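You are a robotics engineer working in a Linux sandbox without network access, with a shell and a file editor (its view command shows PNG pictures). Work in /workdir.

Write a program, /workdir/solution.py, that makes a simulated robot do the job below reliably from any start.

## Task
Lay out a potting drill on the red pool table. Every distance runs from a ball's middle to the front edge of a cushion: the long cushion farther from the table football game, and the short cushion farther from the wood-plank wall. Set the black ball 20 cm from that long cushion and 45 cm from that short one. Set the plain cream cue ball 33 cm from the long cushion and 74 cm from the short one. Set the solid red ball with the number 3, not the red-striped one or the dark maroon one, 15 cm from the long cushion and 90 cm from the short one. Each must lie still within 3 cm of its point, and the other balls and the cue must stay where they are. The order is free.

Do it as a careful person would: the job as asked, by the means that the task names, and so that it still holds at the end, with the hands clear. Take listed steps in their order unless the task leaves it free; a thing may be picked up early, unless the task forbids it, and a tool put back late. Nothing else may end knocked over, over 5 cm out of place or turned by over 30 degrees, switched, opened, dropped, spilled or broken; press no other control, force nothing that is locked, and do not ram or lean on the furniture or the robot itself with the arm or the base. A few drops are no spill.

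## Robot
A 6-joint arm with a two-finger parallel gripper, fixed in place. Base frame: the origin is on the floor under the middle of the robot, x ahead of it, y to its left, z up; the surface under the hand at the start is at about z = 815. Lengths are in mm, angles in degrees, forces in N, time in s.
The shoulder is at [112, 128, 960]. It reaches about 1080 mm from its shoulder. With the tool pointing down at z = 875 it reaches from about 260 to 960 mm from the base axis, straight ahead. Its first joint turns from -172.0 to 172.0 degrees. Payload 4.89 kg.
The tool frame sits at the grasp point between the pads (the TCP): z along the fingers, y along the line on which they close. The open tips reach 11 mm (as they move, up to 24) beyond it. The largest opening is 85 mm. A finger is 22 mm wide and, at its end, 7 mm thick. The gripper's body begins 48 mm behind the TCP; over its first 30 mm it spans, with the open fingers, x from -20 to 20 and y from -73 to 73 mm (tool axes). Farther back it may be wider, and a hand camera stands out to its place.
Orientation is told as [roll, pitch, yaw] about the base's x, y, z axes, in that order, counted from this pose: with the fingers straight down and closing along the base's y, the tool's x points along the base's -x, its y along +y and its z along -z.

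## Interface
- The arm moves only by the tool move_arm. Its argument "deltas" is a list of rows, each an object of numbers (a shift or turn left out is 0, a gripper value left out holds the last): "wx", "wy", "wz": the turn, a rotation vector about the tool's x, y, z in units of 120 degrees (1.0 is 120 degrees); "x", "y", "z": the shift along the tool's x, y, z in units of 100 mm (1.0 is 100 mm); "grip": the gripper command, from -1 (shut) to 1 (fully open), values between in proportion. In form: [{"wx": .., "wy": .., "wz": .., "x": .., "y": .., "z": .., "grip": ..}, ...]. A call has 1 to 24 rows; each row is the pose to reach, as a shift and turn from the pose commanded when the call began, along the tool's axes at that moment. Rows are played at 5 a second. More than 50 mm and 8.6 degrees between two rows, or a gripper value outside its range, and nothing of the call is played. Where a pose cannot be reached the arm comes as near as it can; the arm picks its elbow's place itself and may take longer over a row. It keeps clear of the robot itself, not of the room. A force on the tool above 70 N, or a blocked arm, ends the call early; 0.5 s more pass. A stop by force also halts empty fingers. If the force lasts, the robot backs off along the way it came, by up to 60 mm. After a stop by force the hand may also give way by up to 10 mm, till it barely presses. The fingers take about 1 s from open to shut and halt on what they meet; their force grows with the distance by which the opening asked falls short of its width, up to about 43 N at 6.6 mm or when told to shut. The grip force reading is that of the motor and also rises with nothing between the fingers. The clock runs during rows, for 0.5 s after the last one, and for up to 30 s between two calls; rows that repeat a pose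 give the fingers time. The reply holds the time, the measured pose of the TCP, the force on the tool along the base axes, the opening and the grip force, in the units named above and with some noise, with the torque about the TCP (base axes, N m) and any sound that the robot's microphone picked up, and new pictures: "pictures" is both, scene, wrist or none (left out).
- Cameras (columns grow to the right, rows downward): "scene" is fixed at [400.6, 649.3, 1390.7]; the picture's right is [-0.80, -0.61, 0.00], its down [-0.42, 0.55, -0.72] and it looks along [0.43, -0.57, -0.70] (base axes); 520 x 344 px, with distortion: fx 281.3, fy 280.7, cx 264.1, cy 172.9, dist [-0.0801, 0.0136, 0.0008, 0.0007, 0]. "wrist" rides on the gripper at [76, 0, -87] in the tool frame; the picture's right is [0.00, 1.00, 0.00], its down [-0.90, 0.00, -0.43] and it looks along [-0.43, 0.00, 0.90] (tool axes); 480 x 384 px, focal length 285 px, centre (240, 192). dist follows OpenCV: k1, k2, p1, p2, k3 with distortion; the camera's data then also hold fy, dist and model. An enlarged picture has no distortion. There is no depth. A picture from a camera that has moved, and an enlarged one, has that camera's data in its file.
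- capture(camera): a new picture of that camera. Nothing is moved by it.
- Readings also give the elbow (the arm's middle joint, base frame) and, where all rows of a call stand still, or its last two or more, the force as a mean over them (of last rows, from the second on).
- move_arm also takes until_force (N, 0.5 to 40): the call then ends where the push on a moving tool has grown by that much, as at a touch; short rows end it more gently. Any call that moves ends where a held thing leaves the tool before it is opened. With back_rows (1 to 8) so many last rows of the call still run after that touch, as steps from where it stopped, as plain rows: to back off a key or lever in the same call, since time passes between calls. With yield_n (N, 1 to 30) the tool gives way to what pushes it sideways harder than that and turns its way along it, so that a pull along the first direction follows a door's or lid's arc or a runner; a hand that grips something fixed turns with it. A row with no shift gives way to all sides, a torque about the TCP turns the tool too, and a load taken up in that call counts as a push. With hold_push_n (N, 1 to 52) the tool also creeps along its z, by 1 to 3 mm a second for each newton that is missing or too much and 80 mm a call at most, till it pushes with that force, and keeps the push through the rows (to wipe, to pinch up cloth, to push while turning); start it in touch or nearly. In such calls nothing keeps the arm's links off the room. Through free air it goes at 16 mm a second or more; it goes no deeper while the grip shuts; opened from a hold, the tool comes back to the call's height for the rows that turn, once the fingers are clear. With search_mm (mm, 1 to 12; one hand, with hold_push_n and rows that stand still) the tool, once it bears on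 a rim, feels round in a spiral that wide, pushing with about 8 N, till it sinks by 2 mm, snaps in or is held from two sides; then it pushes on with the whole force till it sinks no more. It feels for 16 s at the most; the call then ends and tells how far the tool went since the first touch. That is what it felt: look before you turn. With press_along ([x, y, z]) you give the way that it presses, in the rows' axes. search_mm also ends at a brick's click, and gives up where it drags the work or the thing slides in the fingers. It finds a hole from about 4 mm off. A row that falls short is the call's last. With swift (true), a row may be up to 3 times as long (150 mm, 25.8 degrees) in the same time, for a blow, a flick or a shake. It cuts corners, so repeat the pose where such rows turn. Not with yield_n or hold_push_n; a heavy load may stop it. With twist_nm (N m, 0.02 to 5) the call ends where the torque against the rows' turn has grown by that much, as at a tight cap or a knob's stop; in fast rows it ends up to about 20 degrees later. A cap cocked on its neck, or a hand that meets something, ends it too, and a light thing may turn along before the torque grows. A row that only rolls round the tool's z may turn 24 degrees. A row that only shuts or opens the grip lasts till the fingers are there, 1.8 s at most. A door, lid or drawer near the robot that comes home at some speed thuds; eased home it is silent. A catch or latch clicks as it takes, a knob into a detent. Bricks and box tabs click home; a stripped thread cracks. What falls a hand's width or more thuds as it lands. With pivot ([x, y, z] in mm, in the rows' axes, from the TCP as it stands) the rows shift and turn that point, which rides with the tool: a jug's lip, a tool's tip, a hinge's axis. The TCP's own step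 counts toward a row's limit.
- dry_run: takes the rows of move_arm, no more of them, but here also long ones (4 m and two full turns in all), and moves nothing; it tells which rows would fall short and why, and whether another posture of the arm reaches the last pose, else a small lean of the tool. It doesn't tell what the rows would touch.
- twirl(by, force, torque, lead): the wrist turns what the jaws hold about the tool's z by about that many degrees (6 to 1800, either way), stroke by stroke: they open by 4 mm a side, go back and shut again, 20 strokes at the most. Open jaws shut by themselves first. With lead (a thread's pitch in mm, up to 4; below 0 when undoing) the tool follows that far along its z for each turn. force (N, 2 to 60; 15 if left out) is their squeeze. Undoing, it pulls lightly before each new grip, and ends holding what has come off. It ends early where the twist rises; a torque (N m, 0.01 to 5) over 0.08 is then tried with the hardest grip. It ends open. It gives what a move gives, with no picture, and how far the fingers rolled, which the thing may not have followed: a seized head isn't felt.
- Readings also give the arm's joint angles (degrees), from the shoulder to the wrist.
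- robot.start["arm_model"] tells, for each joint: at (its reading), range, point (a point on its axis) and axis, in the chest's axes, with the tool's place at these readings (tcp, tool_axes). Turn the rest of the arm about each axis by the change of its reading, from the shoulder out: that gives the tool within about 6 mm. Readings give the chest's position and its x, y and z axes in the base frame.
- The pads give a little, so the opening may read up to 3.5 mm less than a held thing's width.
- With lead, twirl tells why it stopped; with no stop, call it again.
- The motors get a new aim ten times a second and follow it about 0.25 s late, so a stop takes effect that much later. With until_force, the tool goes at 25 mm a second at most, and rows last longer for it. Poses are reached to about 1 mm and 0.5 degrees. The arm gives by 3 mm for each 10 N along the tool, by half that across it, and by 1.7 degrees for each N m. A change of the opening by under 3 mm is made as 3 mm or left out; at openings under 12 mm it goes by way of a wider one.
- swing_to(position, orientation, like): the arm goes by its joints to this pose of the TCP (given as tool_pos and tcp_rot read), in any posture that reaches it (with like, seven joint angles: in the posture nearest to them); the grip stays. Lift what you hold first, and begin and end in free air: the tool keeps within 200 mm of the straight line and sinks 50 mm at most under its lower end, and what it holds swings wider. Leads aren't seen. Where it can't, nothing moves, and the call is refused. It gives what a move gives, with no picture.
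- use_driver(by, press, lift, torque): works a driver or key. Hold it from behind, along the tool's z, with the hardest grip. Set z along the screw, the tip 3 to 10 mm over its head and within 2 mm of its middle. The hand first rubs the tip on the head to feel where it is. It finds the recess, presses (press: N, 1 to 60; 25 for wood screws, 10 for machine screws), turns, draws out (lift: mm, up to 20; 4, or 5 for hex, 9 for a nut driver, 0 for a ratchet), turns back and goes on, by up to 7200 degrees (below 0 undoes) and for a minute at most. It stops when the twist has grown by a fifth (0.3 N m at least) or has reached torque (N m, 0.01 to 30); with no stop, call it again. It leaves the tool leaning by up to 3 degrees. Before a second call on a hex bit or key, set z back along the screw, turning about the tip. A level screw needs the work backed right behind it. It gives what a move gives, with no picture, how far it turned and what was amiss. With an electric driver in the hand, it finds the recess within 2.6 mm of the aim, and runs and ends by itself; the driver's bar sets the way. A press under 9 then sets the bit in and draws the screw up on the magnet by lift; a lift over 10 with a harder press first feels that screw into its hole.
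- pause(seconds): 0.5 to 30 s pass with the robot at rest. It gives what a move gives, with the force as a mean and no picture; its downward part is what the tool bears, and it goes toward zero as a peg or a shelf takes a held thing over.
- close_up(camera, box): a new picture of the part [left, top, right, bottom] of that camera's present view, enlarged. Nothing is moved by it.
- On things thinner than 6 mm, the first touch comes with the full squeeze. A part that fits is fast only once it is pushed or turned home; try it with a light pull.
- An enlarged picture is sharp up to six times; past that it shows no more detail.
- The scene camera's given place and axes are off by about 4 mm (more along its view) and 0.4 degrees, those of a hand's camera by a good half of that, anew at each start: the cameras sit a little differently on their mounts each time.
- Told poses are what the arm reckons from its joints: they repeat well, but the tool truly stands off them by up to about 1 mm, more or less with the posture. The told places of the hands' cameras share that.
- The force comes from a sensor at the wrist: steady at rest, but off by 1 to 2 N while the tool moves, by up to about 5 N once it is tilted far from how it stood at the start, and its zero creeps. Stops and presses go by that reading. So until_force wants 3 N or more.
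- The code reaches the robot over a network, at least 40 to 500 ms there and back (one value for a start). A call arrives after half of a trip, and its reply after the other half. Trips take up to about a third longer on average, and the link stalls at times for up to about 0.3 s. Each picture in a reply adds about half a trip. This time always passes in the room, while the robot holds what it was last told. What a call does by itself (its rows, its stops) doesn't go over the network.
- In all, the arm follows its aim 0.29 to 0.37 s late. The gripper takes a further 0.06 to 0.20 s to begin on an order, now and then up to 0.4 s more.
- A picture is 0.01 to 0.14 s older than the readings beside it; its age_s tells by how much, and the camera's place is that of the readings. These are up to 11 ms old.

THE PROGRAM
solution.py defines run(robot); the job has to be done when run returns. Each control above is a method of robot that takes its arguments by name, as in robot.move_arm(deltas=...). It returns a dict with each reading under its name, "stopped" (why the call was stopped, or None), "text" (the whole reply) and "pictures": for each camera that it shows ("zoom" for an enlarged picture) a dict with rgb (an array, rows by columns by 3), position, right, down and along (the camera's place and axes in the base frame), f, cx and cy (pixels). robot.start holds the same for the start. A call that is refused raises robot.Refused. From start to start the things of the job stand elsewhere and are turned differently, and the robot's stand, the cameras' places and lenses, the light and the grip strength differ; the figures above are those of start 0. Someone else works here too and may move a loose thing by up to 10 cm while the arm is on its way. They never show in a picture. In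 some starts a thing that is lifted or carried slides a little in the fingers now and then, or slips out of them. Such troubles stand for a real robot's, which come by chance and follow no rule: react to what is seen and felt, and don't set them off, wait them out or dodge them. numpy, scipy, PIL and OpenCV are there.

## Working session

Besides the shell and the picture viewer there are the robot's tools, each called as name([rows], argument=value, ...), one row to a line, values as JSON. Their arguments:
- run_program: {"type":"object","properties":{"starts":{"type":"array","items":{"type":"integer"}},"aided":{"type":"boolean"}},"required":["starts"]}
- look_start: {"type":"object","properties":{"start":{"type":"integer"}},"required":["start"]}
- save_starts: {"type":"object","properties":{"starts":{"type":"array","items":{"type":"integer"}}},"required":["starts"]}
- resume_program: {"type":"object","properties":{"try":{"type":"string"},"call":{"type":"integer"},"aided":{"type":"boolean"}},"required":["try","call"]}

Start 0 reads:
clock: 0.0
tool_pos: [550.7, -55.4, 1071.1]
tcp_rot: [0.0, -0.1, -0.1]
wrist_force: [0.0, 0.0, 0.0]
torque: [0.0, 0.0, 0.0]
grip_width: 85.1
finger_force: 0.0
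joint angles: [-22.2, -1.4, 0.0, 102.0, 100.7, 90.0, -22.1]
elbow: [53.2, 9.9, 1385.0]
chest position: [0.1, 0.2, 960.1]
chest axes: [[1.0, 0.0, 0.0], [0.0, 1.0, 0.0], [0.0, 0.0, 1.0]]
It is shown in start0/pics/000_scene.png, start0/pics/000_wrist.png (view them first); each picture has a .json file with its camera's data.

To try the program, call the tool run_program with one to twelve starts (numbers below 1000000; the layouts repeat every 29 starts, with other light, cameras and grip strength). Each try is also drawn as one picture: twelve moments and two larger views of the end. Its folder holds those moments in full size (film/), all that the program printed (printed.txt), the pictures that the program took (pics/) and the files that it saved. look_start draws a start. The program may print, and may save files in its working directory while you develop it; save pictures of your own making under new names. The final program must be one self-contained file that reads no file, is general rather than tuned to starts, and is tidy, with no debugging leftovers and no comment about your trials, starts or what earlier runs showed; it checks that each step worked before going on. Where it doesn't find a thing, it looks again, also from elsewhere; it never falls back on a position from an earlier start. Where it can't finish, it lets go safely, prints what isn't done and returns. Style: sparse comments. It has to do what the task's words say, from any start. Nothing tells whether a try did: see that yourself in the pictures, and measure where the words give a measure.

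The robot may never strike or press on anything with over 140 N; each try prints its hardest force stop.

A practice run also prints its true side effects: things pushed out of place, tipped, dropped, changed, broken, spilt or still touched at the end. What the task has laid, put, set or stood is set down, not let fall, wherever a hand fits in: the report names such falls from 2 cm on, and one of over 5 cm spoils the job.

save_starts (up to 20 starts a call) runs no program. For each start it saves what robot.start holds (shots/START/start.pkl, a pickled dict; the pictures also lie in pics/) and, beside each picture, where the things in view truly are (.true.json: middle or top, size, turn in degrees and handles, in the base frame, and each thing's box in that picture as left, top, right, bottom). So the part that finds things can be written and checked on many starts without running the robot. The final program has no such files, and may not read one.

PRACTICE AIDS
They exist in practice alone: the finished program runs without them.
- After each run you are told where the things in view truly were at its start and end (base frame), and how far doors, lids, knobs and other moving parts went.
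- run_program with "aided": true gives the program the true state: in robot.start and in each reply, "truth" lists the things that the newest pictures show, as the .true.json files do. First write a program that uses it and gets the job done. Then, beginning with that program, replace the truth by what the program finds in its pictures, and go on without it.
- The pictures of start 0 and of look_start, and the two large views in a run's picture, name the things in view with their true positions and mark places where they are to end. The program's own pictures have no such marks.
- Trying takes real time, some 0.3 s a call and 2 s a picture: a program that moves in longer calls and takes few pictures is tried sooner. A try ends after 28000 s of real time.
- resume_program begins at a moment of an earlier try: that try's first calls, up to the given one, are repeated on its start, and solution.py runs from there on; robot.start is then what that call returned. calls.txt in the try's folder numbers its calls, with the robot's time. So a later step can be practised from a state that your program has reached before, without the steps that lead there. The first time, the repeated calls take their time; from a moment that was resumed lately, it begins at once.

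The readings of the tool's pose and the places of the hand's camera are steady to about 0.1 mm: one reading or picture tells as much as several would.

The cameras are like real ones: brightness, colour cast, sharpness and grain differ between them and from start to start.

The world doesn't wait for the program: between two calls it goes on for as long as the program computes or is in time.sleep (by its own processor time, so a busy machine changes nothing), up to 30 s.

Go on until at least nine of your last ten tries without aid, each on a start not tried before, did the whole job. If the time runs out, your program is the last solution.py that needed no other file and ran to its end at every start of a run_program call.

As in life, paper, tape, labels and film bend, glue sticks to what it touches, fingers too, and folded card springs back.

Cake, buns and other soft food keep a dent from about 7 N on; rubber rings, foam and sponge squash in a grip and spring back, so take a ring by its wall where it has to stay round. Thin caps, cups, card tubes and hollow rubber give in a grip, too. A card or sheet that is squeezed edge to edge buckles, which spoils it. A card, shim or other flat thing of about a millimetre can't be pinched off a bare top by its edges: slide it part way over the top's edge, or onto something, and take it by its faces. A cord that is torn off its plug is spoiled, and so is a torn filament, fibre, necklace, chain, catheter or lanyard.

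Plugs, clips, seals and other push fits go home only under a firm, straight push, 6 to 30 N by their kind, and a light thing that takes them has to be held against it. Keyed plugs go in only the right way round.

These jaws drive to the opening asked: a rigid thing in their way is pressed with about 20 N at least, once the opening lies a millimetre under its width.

```bash
cd /workdir; ls -laR . | head -50; cat start0/pics/*.json; nproc; python3 -c "import cv2, scipy, numpy; print(cv2.__version__, scipy.__version__, numpy.__version__)"
```

```text
.:
total 16
drwxr-xr-x  4 agent agent 4096 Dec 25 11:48 .
drwxr-xr-x 22 root  root  4096 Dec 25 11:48 ..
drwxr-xr-x  2 agent agent 4096 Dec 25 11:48 pics
drwxr-xr-x  3 agent agent 4096 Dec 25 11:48 start0

./pics:
total 8
drwxr-xr-x 2 agent agent 4096 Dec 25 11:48 .
drwxr-xr-x 4 agent agent 4096 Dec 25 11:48 ..

./start0:
total 12
drwxr-xr-x 3 agent agent 4096 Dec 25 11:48 .
drwxr-xr-x 4 agent agent 4096 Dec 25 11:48 ..
drwxr-xr-x 2 agent agent 4096 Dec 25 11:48 pics

./start0/pics:
total 556
drwxr-xr-x 2 agent agent   4096 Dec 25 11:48 .
drwxr-xr-x 3 agent agent   4096 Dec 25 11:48 ..
-rw-r--r-- 1 agent agent    274 Jan  1  1970 000_scene.json
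-rw-r--r-- 1 agent agent 291151 Jan  1  1970 000_scene.png
-rw-r--r-- 1 agent agent    195 Jan  1  1970 000_wrist.json
-rw-r--r-- 1 agent agent 257823 Jan  1  1970 000_wrist.png
{"position": [400.6, 649.3, 1390.7], "right": [-0.7951, -0.6064, 0.0], "down": [-0.4227, 0.5543, -0.717], "along": [0.4348, -0.5701, -0.6971], "f": 281.3, "cx": 264.1, "cy": 172.9, "fy": 280.7, "dist": [-0.0801, 0.0136, 0.0008, 0.0007, 0], "model": "radial", "age_s": 0.128}{"position": [474.7, -56.3, 1158.4], "right": [0.0021, 1.0, -0.0008], "down": [0.9013, -0.0016, 0.4331], "along": [0.4331, -0.0017, -0.9013], "f": 285.1, "cx": 240.0, "cy": 192.0, "age_s": 0.123}2
4.12.0 1.16.1 2.3.5
```

View /workdir/start0/pics/000_scene.png

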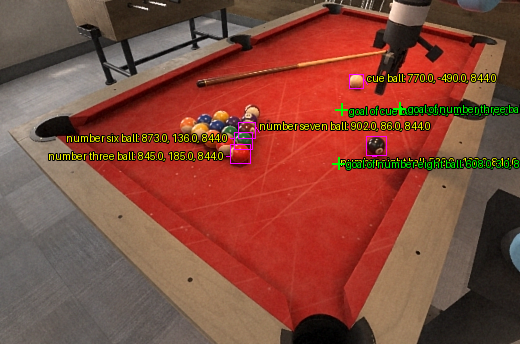

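View /workdir/start0/pics/000_wrist.png

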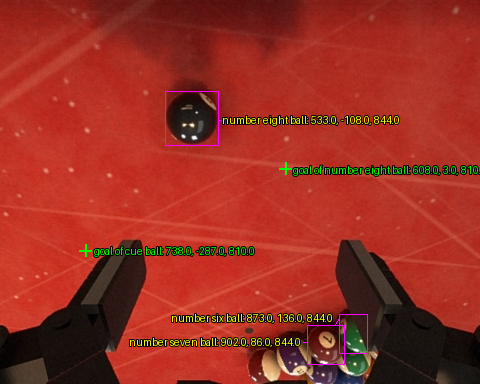

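save_starts(starts=[0,1,2,3,4,5,6,7,8,9,10,11,12,13,14,15,16,17,18,19])

```text
shots/0: start.pkl, pics/000_scene.true.json, pics/000_wrist.true.json
shots/1: start.pkl, pics/000_scene.true.json, pics/000_wrist.true.json
shots/2: start.pkl, pics/000_scene.true.json, pics/000_wrist.true.json
shots/3: start.pkl, pics/000_scene.true.json, pics/000_wrist.true.json
shots/4: start.pkl, pics/000_scene.true.json, pics/000_wrist.true.json
shots/5: start.pkl, pics/000_scene.true.json, pics/000_wrist.true.json
shots/6: start.pkl, pics/000_scene.true.json, pics/000_wrist.true.json
shots/7: start.pkl, pics/000_scene.true.json, pics/000_wrist.true.json
shots/8: start.pkl, pics/000_scene.true.json, pics/000_wrist.true.json
shots/9: start.pkl, pics/000_scene.true.json, pics/000_wrist.true.json
shots/10: start.pkl, pics/000_scene.true.json, pics/000_wrist.true.json
shots/11: start.pkl, pics/000_scene.true.json, pics/000_wrist.true.json
shots/12: start.pkl, pics/000_scene.true.json, pics/000_wrist.true.json
shots/13: start.pkl, pics/000_scene.true.json, pics/000_wrist.true.json
shots/14: start.pkl, pics/000_scene.true.json, pics/000_wrist.true.json
shots/15: start.pkl, pics/000_scene.true.json, pics/000_wrist.true.json
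shots/16: start.pkl, pics/000_scene.true.json, pics/000_wrist.true.json
shots/17: start.pkl, pics/000_scene.true.json, pics/000_wrist.true.json
shots/18: start.pkl, pics/000_scene.true.json, pics/000_wrist.true.json
shots/19: start.pkl, pics/000_scene.true.json, pics/000_wrist.true.json
```

look_start(start=1)

```text
clock: 0.0
tool_pos: [359.1, -441.9, 1093.9]
tcp_rot: [0.0, 0.0, 0.0]
wrist_force: [0.0, 0.0, 0.0]
torque: [0.0, 0.0, 0.0]
grip_width: 85.3
finger_force: 0.1
joint angles: [-70.5, 3.7, 0.0, 93.3, 97.0, 90.0, -70.5]
elbow: [75.9, -23.9, 1383.9]
chest position: [0.1, -0.1, 959.9]
chest axes: [[1.0, 0.0, 0.0], [0.0, 1.0, 0.0], [0.0, 0.0, 1.0]]
pictures: runs/002_start1/pics/000_scene.png, runs/002_start1/pics/000_wrist.png
```

```bash
cd /workdir; cat shots/0/pics/*.true.json; ls -R shots/0 runs; python3 -c "
import pickle
d=pickle.load(open('shots/0/start.pkl','rb'))
for k,v in d.items():
    if k!='pictures': print(k, repr(v))
for c,p in d['pictures'].items():
    print(c,{k:(v if k!='rgb' else v.shape) for k,v in p.items()})
"
```

```text
{"time_s": 0.0, "things": [{"name": "number eight ball", "centre": [533.0, -108.0, 844.0], "size": [57.0, 57.0, 57.0], "yaw": -135.0, "tilt": 0, "foot_top_z": [815.0, 872.0], "box": [366, 136, 386, 155]}, {"name": "pool table", "top": [905.0, -534.0, 815.0], "size": [970.0, 1960.0], "yaw": 180.0}, {"name": "cue ball", "centre": [770.0, -490.0, 844.0], "size": [57.0, 57.0, 57.0], "yaw": 180.0, "tilt": 0, "foot_top_z": [815.0, 872.0], "box": [349, 74, 363, 88]}, {"name": "number three ball", "centre": [845.0, 185.0, 844.0], "size": [57.0, 57.0, 57.0], "yaw": -133.0, "tilt": 93, "foot_top_z": [806.0, 881.0], "box": [230, 144, 250, 163]}, {"name": "number six ball", "centre": [873.0, 136.0, 844.0], "size": [57.0, 57.0, 57.0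], "yaw": -68.0, "tilt": 81, "foot_top_z": [806.0, 881.0], "box": [234, 132, 252, 149]}, {"name": "number seven ball", "centre": [902.0, 86.0, 844.0], "size": [57.0, 57.0, 57.0], "yaw": -44.0, "tilt": 68, "foot_top_z": [798.0, 889.0], "box": [238, 122, 255, 138]}]}{"time_s": 0.0, "things": [{"name": "number eight ball", "centre": [533.0, -108.0, 844.0], "size": [57.0, 57.0, 57.0], "yaw": -135.0, "tilt": 0, "foot_top_z": [815.0, 872.0], "box": [165, 91, 218, 145]}, {"name": "pool table", "top": [905.0, -534.0, 815.0], "size": [970.0, 1960.0], "yaw": 180.0}, {"name": "cue ball", "centre": [770.0, -490.0, 844.0], "size": [57.0, 57.0, 57.0], "yaw": 180.0, "tilt": 0, "foot_top_z": [815.0, 872.0]}, {"name": "number three ball", "centre": [845.0, 185.0, 844.0], "size": [57.0, 57.0, 57.0], "yaw": -133.0, "tilt": 93, "foot_top_z": [806.0, 881.0]}, {"name": "number six ball", "centre": [873.0, 136.0, 844.0], "size": [57.0, 57.0, 57.0], "yaw": -68.0, "tilt": 81, "foot_top_z": [806.0, 881.0], "box": [339, 314, 367, 353]}, {"name": "number seven ball", "centre": [902.0, 86.0, 844.0], "size": [57.0, 57.0, 57.0], "yaw": -44.0, "tilt": 68, "foot_top_z": [798.0, 889.0], "box": [307, 325, 344, 364]}]}runs:
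002_start1

runs/002_start1:
pics

runs/002_start1/pics:
000_scene.json
000_scene.png
000_wrist.json
000_wrist.png

shots/0:
pics
start.pkl

shots/0/pics:
000_scene.json
000_scene.png
000_scene.true.json
000_wrist.json
000_wrist.png
000_wrist.true.json
stopped None
text 'clock: 0.0\ntool_pos: [550.7, -55.4, 1071.1]\ntcp_rot: [0.0, -0.1, -0.1]\nwrist_force: [0.0, 0.0, 0.0]\ntorque: [0.0, 0.0, 0.0]\ngrip_width: 85.1\nfinger_force: 0.0\njoint angles: [-22.2, -1.4, 0.0, 102.0, 100.7, 90.0, -22.1]\nelbow: [53.2, 9.9, 1385.0]\nchest position: [0.1, 0.2, 960.1]\nchest axes: [[1.0, 0.0, 0.0], [0.0, 1.0, 0.0], [0.0, 0.0, 1.0]]'
clock 0.0
tool_pos [550.7, -55.4, 1071.1]
tcp_rot [0.0, -0.1, -0.1]
wrist_force [0.0, 0.0, 0.0]
torque [0.0, 0.0, 0.0]
grip_width 85.1
finger_force 0.0
joint angles [-22.2, -1.4, 0.0, 102.0, 100.7, 90.0, -22.1]
elbow [53.2, 9.9, 1385.0]
chest position [0.1, 0.2, 960.1]
chest axes [[1.0, 0.0, 0.0], [0.0, 1.0, 0.0], [0.0, 0.0, 1.0]]
arm_model {'at': [-22.19, -1.4, 0.0, 101.98, 100.7, 89.99, -22.11], 'range': [[-170.0, 170.0], [-95.0, 112.0], [0.0, 0.0], [2.0, 164.0], [-66.0, 273.0], [-170.0, 170.0], [-175.0, 175.0]], 'point': [[60.0, 0.0, 0.0], [112.1, 127.8, 0.0], [112.1, 127.8, 0.0], [53.0, 10.4, 424.9], [409.8, -135.1, 352.9], [457.8, -17.5, 352.9], [550.6, -55.4, 253.1]], 'axis': [[0.0, 0.0, 1.0], [0.3777, 0.9259, 0.0], [0.0, 0.0, 0.0], [0.3777, 0.9259, 0.0], [-0.3777, -0.9259, 0.0], [-0.9259, 0.3777, -0.0021], [0.002, -0.0006, -1.0]], 'slides': [False, False, False, False, False, False, False], 'tcp': [550.9, -55.4, 111.1], 'tool_axes': [[-1.0, 0.0014, -0.002], [0.0014, 1.0, -0.0006], [0.002, -0.0006, -1.0]]}
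scene {'position': array([ 400.6,  649.3, 1390.7]), 'right': array([-0.7951, -0.6064,  0.    ]), 'down': array([-0.4227,  0.5543, -0.717 ]), 'along': array([ 0.4348, -0.5701, -0.6971]), 'f': 281.3, 'cx': 264.1, 'cy': 172.9, 'fy': 280.7, 'dist': array([-0.0801,  0.0136,  0.0008,  0.0007,  0.    ]), 'model': 'radial', 'age_s': 0.128, 'rgb': (344, 520, 3)}
wrist {'position': array([ 474.7,  -56.3, 1158.4]), 'right': array([ 2.1e-03,  1.0e+00, -8.0e-04]), 'down': array([ 0.9013, -0.0016,  0.4331]), 'along': array([ 0.4331, -0.0017, -0.9013]), 'f': 285.1, 'cx': 240.0, 'cy': 192.0, 'age_s': 0.123, 'rgb': (384, 480, 3)}
```

```bash
cd /workdir; mkdir -p my; python3 -c "
import pickle,numpy as np,cv2
for part in range(3):
    ims=[]
    for s in range(part*9,min(20,part*9+9)):
        d=pickle.load(open(f'shots/{s}/start.pkl','rb'))
        im=d['pictures']['scene']['rgb'].copy()
        print(s,im.shape,d['pictures']['wrist']['rgb'].shape,d['tool_pos'],d['pictures']['scene']['position'],d['pictures']['scene']['along'],d['pictures']['scene']['f'],d['pictures']['wrist']['f'],d['pictures']['wrist'].get('dist'))
        im=cv2.resize(im,(600,400))
        cv2.putText(im,str(s),(5,25),0,1,(255,255,0),2)
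        ims.append(im)
    while len(ims)%3: ims.append(ims[0]*0)
    M=np.vstack([np.hstack(ims[i:i+3]) for i in range(0,len(ims),3)])
    cv2.imwrite(f'my/scenes{part}.png',M[...,::-1])
"
```

```text
0 (344, 520, 3) (384, 480, 3) [550.7, -55.4, 1071.1] [ 400.6  649.3 1390.7] [ 0.4348 -0.5701 -0.6971] 281.3 285.1 None
1 (344, 520, 3) (384, 480, 3) [359.1, -441.9, 1093.9] [ 399.9  649.1 1550.6] [-0.0324 -0.6923 -0.7209] 269.1 285.1 None
2 (344, 520, 3) (384, 480, 3) [425.6, 250.0, 1096.0] [  50.5  499.2 1390.9] [ 0.4356 -0.6536 -0.6189] 238.1 285.1 None
3 (344, 520, 3) (384, 480, 3) [585.4, 32.6, 1155.4] [ 400.6 -499.4 1550.6] [ 0.4411  0.4531 -0.7746] 270.2 285.1 None
4 (344, 520, 3) (384, 480, 3) [531.8, -335.2, 1121.3] [  50.9 -499.6 1390.8] [ 0.7144  0.3638 -0.5977] 302.2 285.1 None
5 (344, 520, 3) (384, 480, 3) [308.2, -379.1, 1122.8] [ 400.1 -499.2 1390.6] [ 0.1227  0.6176 -0.7769] 238.3 285.1 None
6 (344, 520, 3) (384, 480, 3) [497.2, 231.4, 1071.6] [ 220.9 -499.5 1390.9] [ 0.7141  0.4478 -0.5381] 264.6 285.1 None
7 (344, 520, 3) (384, 480, 3) [567.8, 100.4, 1075.5] [ 400.6 -499.4 1550.8] [ 0.5439  0.4781 -0.6896] 268.2 285.1 None
8 (344, 520, 3) (384, 480, 3) [504.8, -242.8, 1150.7] [  50.8  649.2 1391. ] [ 0.626  -0.6646 -0.4079] 273.6 285.1 None
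9 (344, 520, 3) (384, 480, 3) [535.6, 76.7, 1059.7] [ 220.3 -649.3 1550.6] [ 0.242   0.579  -0.7786] 296.0 285.1 None
10 (344, 520, 3) (384, 480, 3) [419.7, 204.9, 1158.9] [ 400.8 -499.5 1550.8] [ 0.5963  0.4186 -0.685 ] 242.8 285.1 None
11 (344, 520, 3) (384, 480, 3) [538.8, -211.9, 1158.7] [  50.8 -499.4 1550.9] [ 0.6736  0.504  -0.5405] 290.9 285.1 None
12 (344, 520, 3) (384, 480, 3) [554.5, -80.0, 1151.9] [  50.4  649.  1364.4] [ 0.3857 -0.7846 -0.4853] 246.9 285.1 None
13 (344, 520, 3) (384, 480, 3) [503.8, 325.1, 1101.1] [  50.9 -499.3 1390.9] [ 0.705   0.5147 -0.4879] 267.3 285.1 None
14 (344, 520, 3) (384, 480, 3) [548.1, -260.4, 1082.6] [ 400.4  649.3 1550.6] [ 0.308  -0.581  -0.7534] 284.1 285.1 None
15 (344, 520, 3) (384, 480, 3) [510.5, 55.6, 1126.3] [ 399.8 -499.5 1550.5] [-0.1817  0.3787 -0.9075] 209.4 285.1 None
16 (344, 520, 3) (384, 480, 3) [525.9, -237.6, 1089.2] [  50.9  500.  1550.7] [ 0.7469 -0.0017 -0.6649] 223.6 285.1 None
17 (344, 520, 3) (384, 480, 3) [522.3, -353.0, 1137.2] [  51.1  649.8 1390.9] [ 0.8441 -0.16   -0.5117] 202.7 285.1 None
18 (344, 520, 3) (384, 480, 3) [528.7, -184.0, 1161.4] [ 400.7 -499.6 1550.6] [ 0.5828  0.3405 -0.7378] 226.3 285.1 None
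19 (344, 520, 3) (384, 480, 3) [553.1, 267.8, 1107.1] [ 220.4 -499.2 1550.7] [ 0.342   0.6576 -0.6713] 286.0 285.1 None
```

View /workdir/runs/002_start1/pics/000_scene.png

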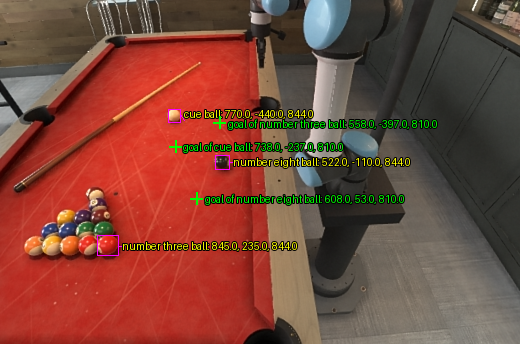

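View /workdir/my/scenes0.png

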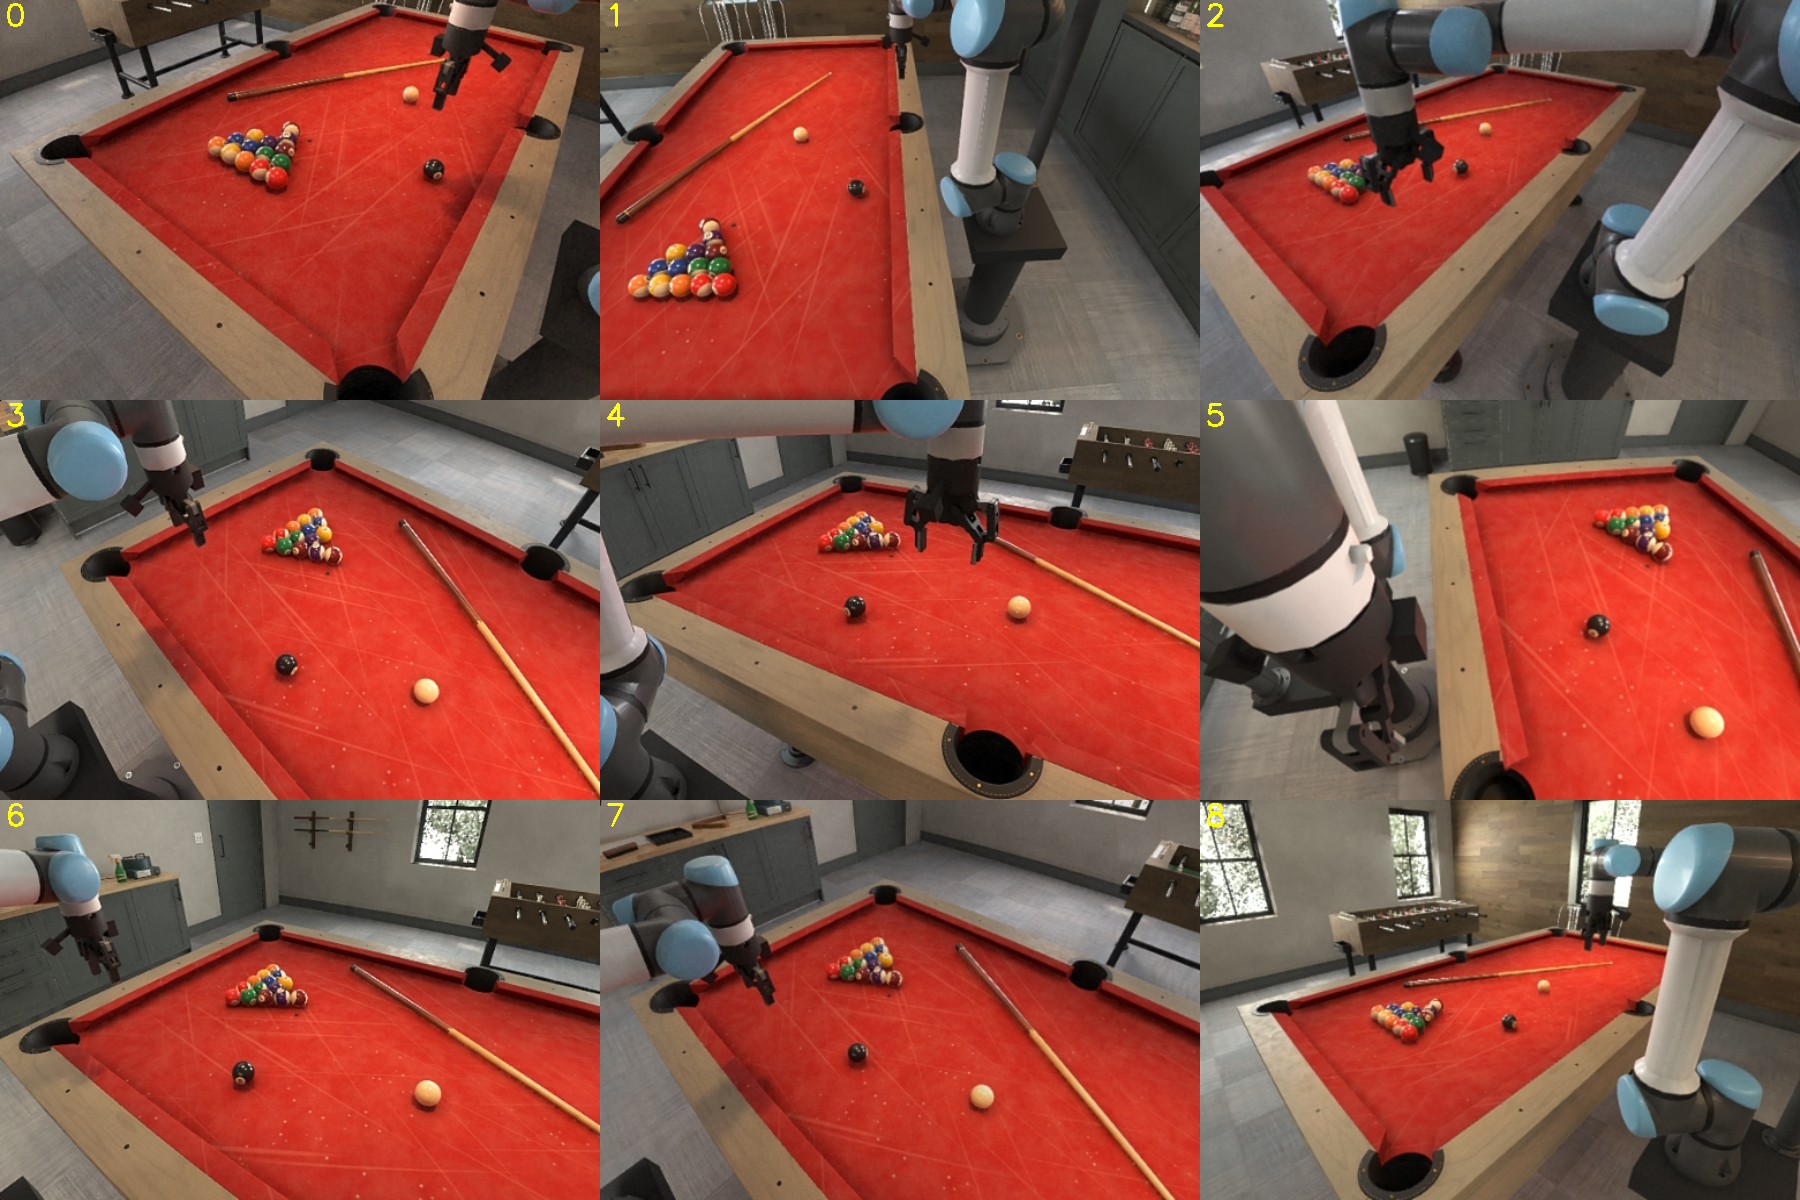

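View /workdir/my/scenes1.png

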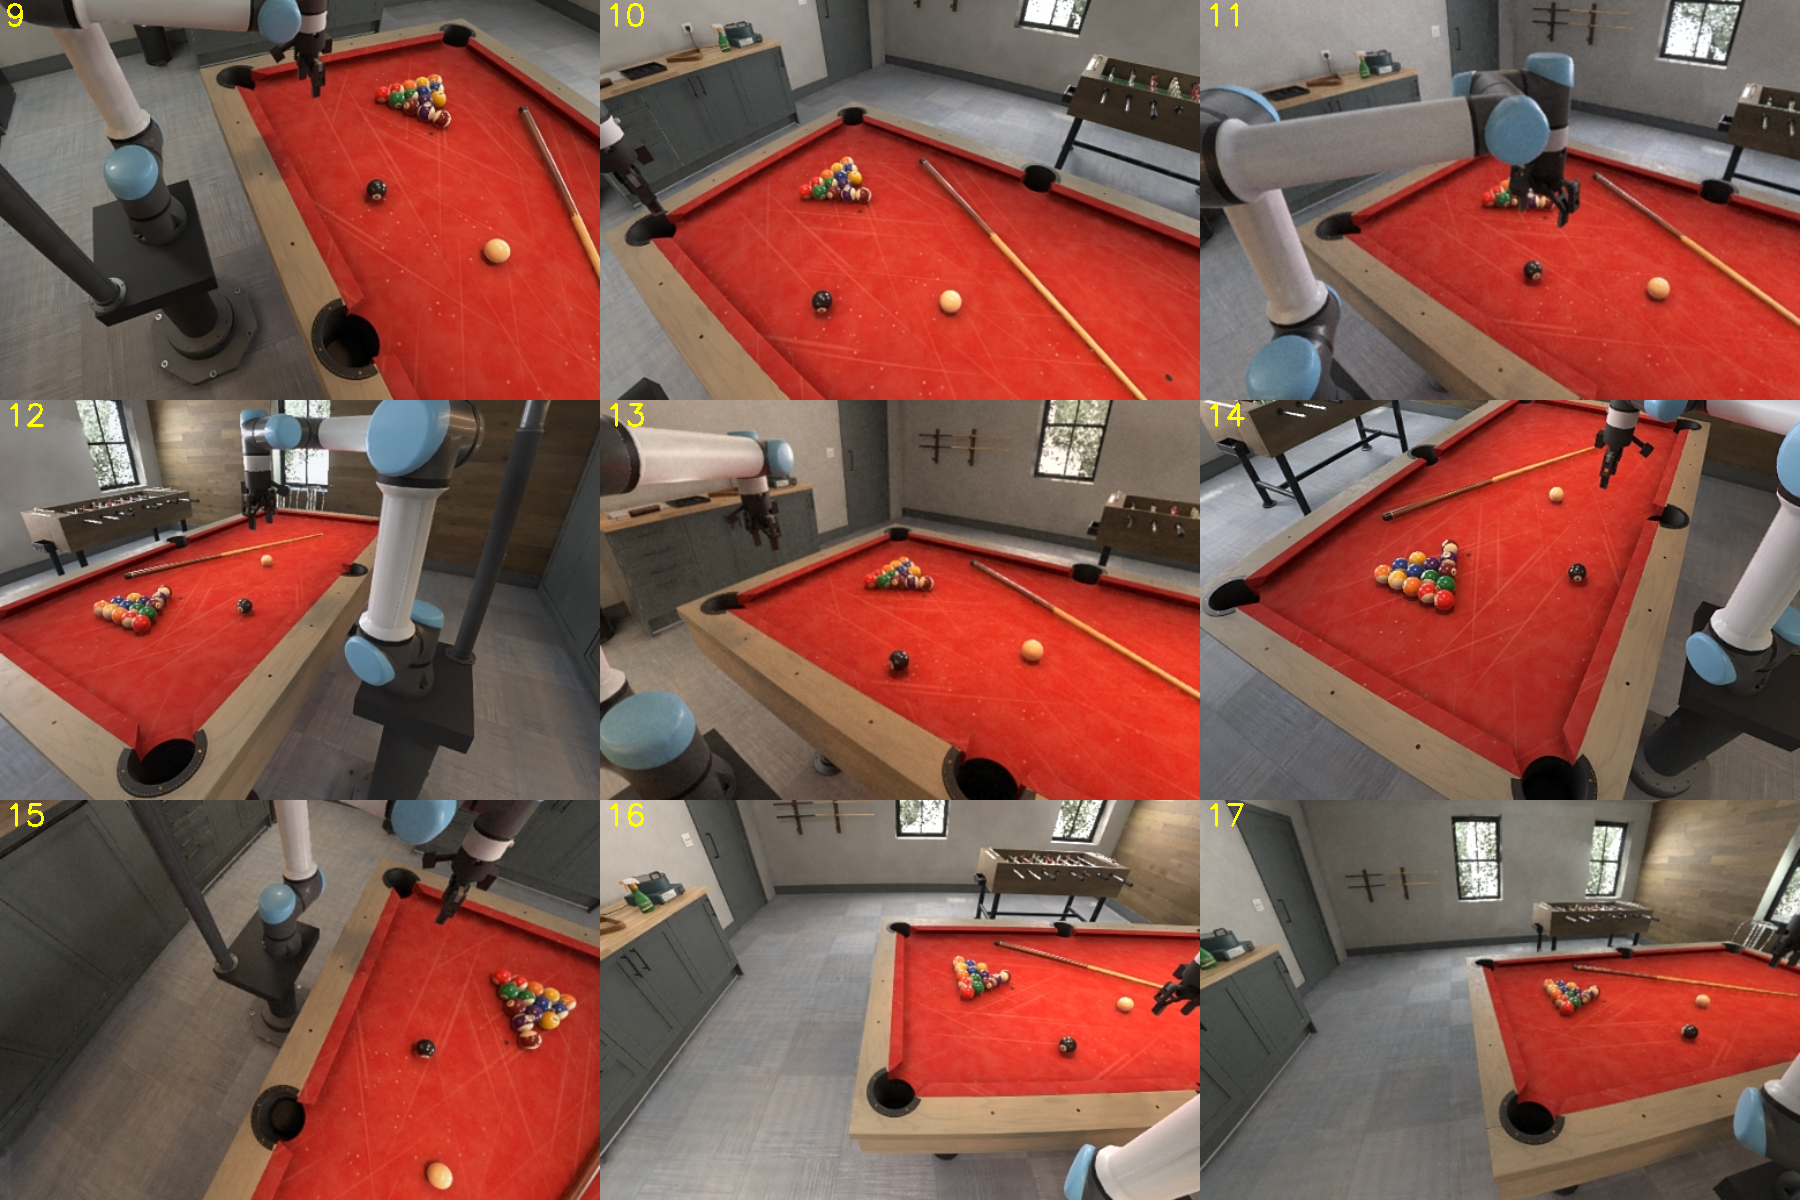

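save_starts(starts=[20,21,22,23,24,25,26,27,28])

```text
shots/20: start.pkl, pics/000_scene.true.json, pics/000_wrist.true.json
shots/21: start.pkl, pics/000_scene.true.json, pics/000_wrist.true.json
shots/22: start.pkl, pics/000_scene.true.json, pics/000_wrist.true.json
shots/23: start.pkl, pics/000_scene.true.json, pics/000_wrist.true.json
shots/24: start.pkl, pics/000_scene.true.json, pics/000_wrist.true.json
shots/25: start.pkl, pics/000_scene.true.json, pics/000_wrist.true.json
shots/26: start.pkl, pics/000_scene.true.json, pics/000_wrist.true.json
shots/27: start.pkl, pics/000_scene.true.json, pics/000_wrist.true.json
shots/28: start.pkl, pics/000_scene.true.json, pics/000_wrist.true.json
```

```bash
cd /workdir; python3 -c "
import pickle,json
for s in range(29):
    d=pickle.load(open(f'shots/{s}/start.pkl','rb'))
    T={}
    for c in ('scene','wrist'):
        for t in json.load(open(f'shots/{s}/pics/000_{c}.true.json'))['things']:
            T[t['name']]=t
    print(s,d['tool_pos'],d['tcp_rot'],d['chest position'],d['pictures']['scene']['position'])
    print('    ',' | '.join(f\"{n.replace('number ','').replace(' ball','')} {t.get('centre',t.get('top'))} {t['yaw']}\" for n,t in sorted(T.items())))
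"
```

```text
0 [550.7, -55.4, 1071.1] [0.0, -0.1, -0.1] [0.1, 0.2, 960.1] [ 400.6  649.3 1390.7]
     cue [770.0, -490.0, 844.0] 180.0 | eight [533.0, -108.0, 844.0] -135.0 | seven [902.0, 86.0, 844.0] -44.0 | six [873.0, 136.0, 844.0] -68.0 | three [845.0, 185.0, 844.0] -133.0 | pool table [905.0, -534.0, 815.0] 180.0
1 [359.1, -441.9, 1093.9] [0.0, 0.0, 0.0] [0.1, -0.1, 959.9] [ 399.9  649.1 1550.6]
     cue [770.0, -440.0, 844.0] 180.0 | eight [522.0, -110.0, 844.0] 74.0 | three [845.0, 235.0, 844.0] -133.0 | pool table [905.0, -484.0, 815.0] 180.0
2 [425.6, 250.0, 1096.0] [0.1, 0.1, 0.0] [0.0, 0.1, 960.0] [  50.5  499.2 1390.9]
     cue [820.0, -490.0, 844.0] 180.0 | eight [687.0, -158.0, 844.0] -15.0 | three [895.0, 185.0, 844.0] -133.0 | pool table [955.0, -534.0, 815.0] 180.0
3 [585.4, 32.6, 1155.4] [0.0, 0.0, 0.0] [0.0, -0.1, 960.0] [ 400.6 -499.4 1550.6]
     cue [820.0, -490.0, 844.0] 180.0 | eight [626.0, -202.0, 844.0] 7.0 | three [895.0, 185.0, 844.0] -133.0 | pool table [955.0, -534.0, 815.0] 180.0
4 [531.8, -335.2, 1121.3] [-0.1, 0.0, 0.0] [-0.1, -0.0, 960.0] [  50.9 -499.6 1390.8]
     cue [820.0, -440.0, 844.0] 180.0 | eight [634.0, -59.0, 844.0] -106.0 | three [895.0, 235.0, 844.0] -133.0 | pool table [955.0, -484.0, 815.0] 180.0
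5 [308.2, -379.1, 1122.8] [0.0, 0.0, 0.0] [0.0, -0.0, 960.0] [ 400.1 -499.2 1390.6]
     cue [820.0, -440.0, 844.0] 180.0 | eight [695.0, -181.0, 844.0] -48.0 | three [895.0, 235.0, 844.0] -133.0 | pool table [955.0, -484.0, 815.0] 180.0
6 [497.2, 231.4, 1071.6] [0.1, 0.0, 0.0] [-0.0, -0.0, 959.9] [ 220.9 -499.5 1390.9]
     cue [770.0, -490.0, 844.0] 180.0 | eight [595.0, -87.0, 844.0] -63.0 | three [845.0, 185.0, 844.0] -133.0 | pool table [905.0, -534.0, 815.0] 180.0
7 [567.8, 100.4, 1075.5] [0.0, 0.0, -0.1] [0.0, -0.2, 959.9] [ 400.6 -499.4 1550.8]
     cue [820.0, -390.0, 844.0] 180.0 | eight [703.0, -55.0, 844.0] 48.0 | six [923.0, 235.0, 844.0] -68.0 | three [895.0, 285.0, 844.0] -133.0 | pool table [955.0, -434.0, 815.0] 180.0
8 [504.8, -242.8, 1150.7] [0.1, 0.0, 0.0] [-0.0, -0.1, 960.1] [  50.8  649.2 1391. ]
     cue [870.0, -490.0, 844.0] 180.0 | eight [747.0, -115.0, 844.0] 90.0 | three [945.0, 185.0, 844.0] -133.0 | pool table [1005.0, -534.0, 815.0] 180.0
9 [535.6, 76.7, 1059.7] [0.1, 0.0, -0.1] [-0.2, 0.0, 960.2] [ 220.3 -649.3 1550.6]
     cue [820.0, -440.0, 844.0] 180.0 | eight [642.0, -155.0, 844.0] -27.0 | three [895.0, 235.0, 844.0] -133.0 | pool table [955.0, -484.0, 815.0] 180.0
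10 [419.7, 204.9, 1158.9] [0.0, -0.1, 0.0] [0.1, 0.2, 960.0] [ 400.8 -499.5 1550.8]
     cue [770.0, -390.0, 844.0] 180.0 | eight [568.0, -106.0, 844.0] -45.0 | three [845.0, 285.0, 844.0] -133.0 | pool table [905.0, -434.0, 815.0] 180.0
11 [538.8, -211.9, 1158.7] [-0.1, -0.1, 0.0] [0.1, -0.3, 959.8] [  50.8 -499.4 1550.9]
     cue [820.0, -440.0, 844.0] 180.0 | eight [671.0, -118.0, 844.0] -32.0 | three [895.0, 235.0, 844.0] -133.0 | pool table [955.0, -484.0, 815.0] 180.0
12 [554.5, -80.0, 1151.9] [0.0, 0.0, 0.0] [-0.1, -0.1, 959.9] [  50.4  649.  1364.4]
     cue [820.0, -490.0, 844.0] 180.0 | eight [645.0, -66.0, 844.0] 180.0 | three [895.0, 185.0, 844.0] -133.0 | pool table [955.0, -534.0, 815.0] 180.0
13 [503.8, 325.1, 1101.1] [0.0, -0.1, 0.0] [-0.1, 0.3, 960.0] [  50.9 -499.3 1390.9]
     cue [820.0, -390.0, 844.0] 180.0 | eight [566.0, -108.0, 844.0] 73.0 | three [895.0, 285.0, 844.0] -133.0 | pool table [955.0, -434.0, 815.0] 180.0
14 [548.1, -260.4, 1082.6] [-0.1, 0.0, 0.0] [0.0, -0.1, 959.9] [ 400.4  649.3 1550.6]
     cue [770.0, -490.0, 844.0] 180.0 | eight [545.0, -99.0, 844.0] 21.0 | three [845.0, 185.0, 844.0] -133.0 | pool table [905.0, -534.0, 815.0] 180.0
15 [510.5, 55.6, 1126.3] [0.1, 0.0, -0.1] [-0.1, -0.0, 960.0] [ 399.8 -499.5 1550.5]
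     cue [770.0, -490.0, 844.0] 180.0 | eight [648.0, -185.0, 844.0] -166.0 | three [845.0, 185.0, 844.0] -133.0
16 [525.9, -237.6, 1089.2] [-0.1, 0.0, 0.0] [0.1, 0.1, 960.1] [  50.9  500.  1550.7]
     cue [820.0, -440.0, 844.0] 180.0 | eight [607.0, -76.0, 844.0] -151.0 | three [895.0, 235.0, 844.0] -133.0 | pool table [955.0, -484.0, 815.0] 180.0
17 [522.3, -353.0, 1137.2] [0.0, 0.0, -0.1] [0.0, 0.0, 960.0] [  51.1  649.8 1390.9]
     cue [770.0, -440.0, 844.0] 180.0 | eight [584.0, -167.0, 844.0] -29.0 | three [845.0, 235.0, 844.0] -133.0 | pool table [905.0, -484.0, 815.0] 180.0
18 [528.7, -184.0, 1161.4] [0.1, 0.1, 0.0] [-0.1, -0.0, 960.0] [ 400.7 -499.6 1550.6]
     cue [870.0, -490.0, 844.0] 180.0 | eight [747.0, -148.0, 844.0] -138.0 | three [945.0, 185.0, 844.0] -133.0 | pool table [1005.0, -534.0, 815.0] 180.0
19 [553.1, 267.8, 1107.1] [0.0, 0.0, 0.0] [0.1, -0.1, 960.0] [ 220.4 -499.2 1550.7]
     cue [770.0, -440.0, 844.0] 180.0 | eight [534.0, -126.0, 844.0] 107.0 | eleven [902.0, 235.0, 844.0] 89.0 | six [873.0, 186.0, 844.0] -68.0 | three [845.0, 235.0, 844.0] -133.0 | pool table [905.0, -484.0, 815.0] 180.0
20 [424.9, -143.8, 1071.2] [0.0, 0.0, 0.0] [0.0, 0.0, 960.1] [ 220.9 -649.3 1551.1]
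     cue [820.0, -440.0, 844.0] 180.0 | eight [698.0, -82.0, 844.0] 61.0 | three [895.0, 235.0, 844.0] -133.0 | pool table [955.0, -484.0, 815.0] 180.0
21 [547.6, -119.3, 1093.0] [0.0, 0.0, 0.0] [-0.1, 0.0, 960.0] [ 400.3 -499.3 1390.6]
     cue [770.0, -490.0, 844.0] 180.0 | eight [609.0, -175.0, 844.0] -154.0 | three [845.0, 185.0, 844.0] -133.0 | pool table [905.0, -534.0, 815.0] 180.0
22 [330.6, -318.7, 1109.5] [0.0, 0.0, 0.0] [-0.0, 0.1, 960.0] [ 399.9 -649.2 1550.7]
     cue [820.0, -440.0, 844.0] 180.0 | eight [656.0, -180.0, 844.0] -140.0 | three [895.0, 235.0, 844.0] -133.0 | pool table [955.0, -484.0, 815.0] 180.0
23 [536.4, -162.9, 1132.8] [0.0, -0.1, -0.1] [-0.0, 0.0, 960.1] [  51.1  499.9 1391. ]
     cue [820.0, -390.0, 844.0] 180.0 | eight [609.0, -37.0, 844.0] -48.0 | three [895.0, 285.0, 844.0] -133.0 | pool table [955.0, -434.0, 815.0] 180.0
24 [640.7, 73.3, 1110.1] [0.0, 0.0, 0.0] [0.1, 0.1, 960.0] [ 400.  -499.3 1550.6]
     cue [820.0, -390.0, 844.0] 180.0 | eight [707.0, -132.0, 844.0] 49.0 | seven [952.0, 186.0, 844.0] -44.0 | six [923.0, 236.0, 844.0] -68.0 | three [895.0, 285.0, 844.0] -133.0 | twelve [980.0, 137.0, 844.0] 29.0 | pool table [955.0, -434.0, 815.0] 180.0
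25 [452.3, 257.1, 1162.7] [0.0, -0.1, -0.1] [-0.1, 0.0, 960.1] [ 400.1 -649.  1390.8]
     cue [770.0, -440.0, 844.0] 180.0 | eight [523.0, -139.0, 844.0] 129.0 | three [845.0, 235.0, 844.0] -133.0 | pool table [905.0, -484.0, 815.0] 180.0
26 [622.2, 170.1, 1110.2] [0.0, 0.0, -0.1] [0.1, 0.1, 960.0] [  51.   649.3 1391.1]
     cue [870.0, -490.0, 844.0] 180.0 | eight [727.0, -117.0, 844.0] -83.0 | six [973.0, 135.0, 844.0] -68.0 | three [945.0, 185.0, 844.0] -133.0 | pool table [1005.0, -534.0, 815.0] 180.0
27 [428.1, 146.1, 1136.8] [0.0, -0.1, 0.0] [-0.0, -0.1, 960.1] [ 221.1 -499.2 1550.9]
     cue [820.0, -390.0, 844.0] 180.0 | eight [667.0, -80.0, 844.0] -12.0 | three [895.0, 285.0, 844.0] -133.0 | pool table [955.0, -434.0, 815.0] 180.0
28 [399.2, -280.1, 1091.4] [0.0, 0.0, 0.1] [-0.0, 0.1, 959.8] [  50.4  649.1 1390.9]
     cue [820.0, -490.0, 844.0] 180.0 | eight [638.0, -181.0, 844.0] 141.0 | three [895.0, 185.0, 844.0] -133.0 | pool table [955.0, -534.0, 815.0] 180.0
```

```bash
cd /workdir; python3 -c "
import pickle,numpy as np,cv2
ims=[]
for s in range(18,29):
    d=pickle.load(open(f'shots/{s}/start.pkl','rb'))
    im=cv2.resize(d['pictures']['scene']['rgb'].copy(),(600,400))
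    cv2.putText(im,str(s),(5,25),0,1,(255,255,0),2)
    ims.append(im)
while len(ims)%3: ims.append(ims[0]*0)
M=np.vstack([np.hstack(ims[i:i+3]) for i in range(0,len(ims),3)])
cv2.imwrite(f'my/scenes2.png',M[...,::-1])
ims=[]
for s in range(0,29):
    d=pickle.load(open(f'shots/{s}/start.pkl','rb'))
    im=cv2.resize(d['pictures']['wrist']['rgb'].copy(),(320,256))
    cv2.putText(im,str(s),(5,25),0,1,(255,255,0),2)
    ims.append(im)
while len(ims)%6: ims.append(ims[0]*0)
M=np.vstack([np.hstack(ims[i:i+6]) for i in range(0,len(ims),6)])
cv2.imwrite(f'my/wrists.png',M[...,::-1])
"
```

```text
(no output)
```

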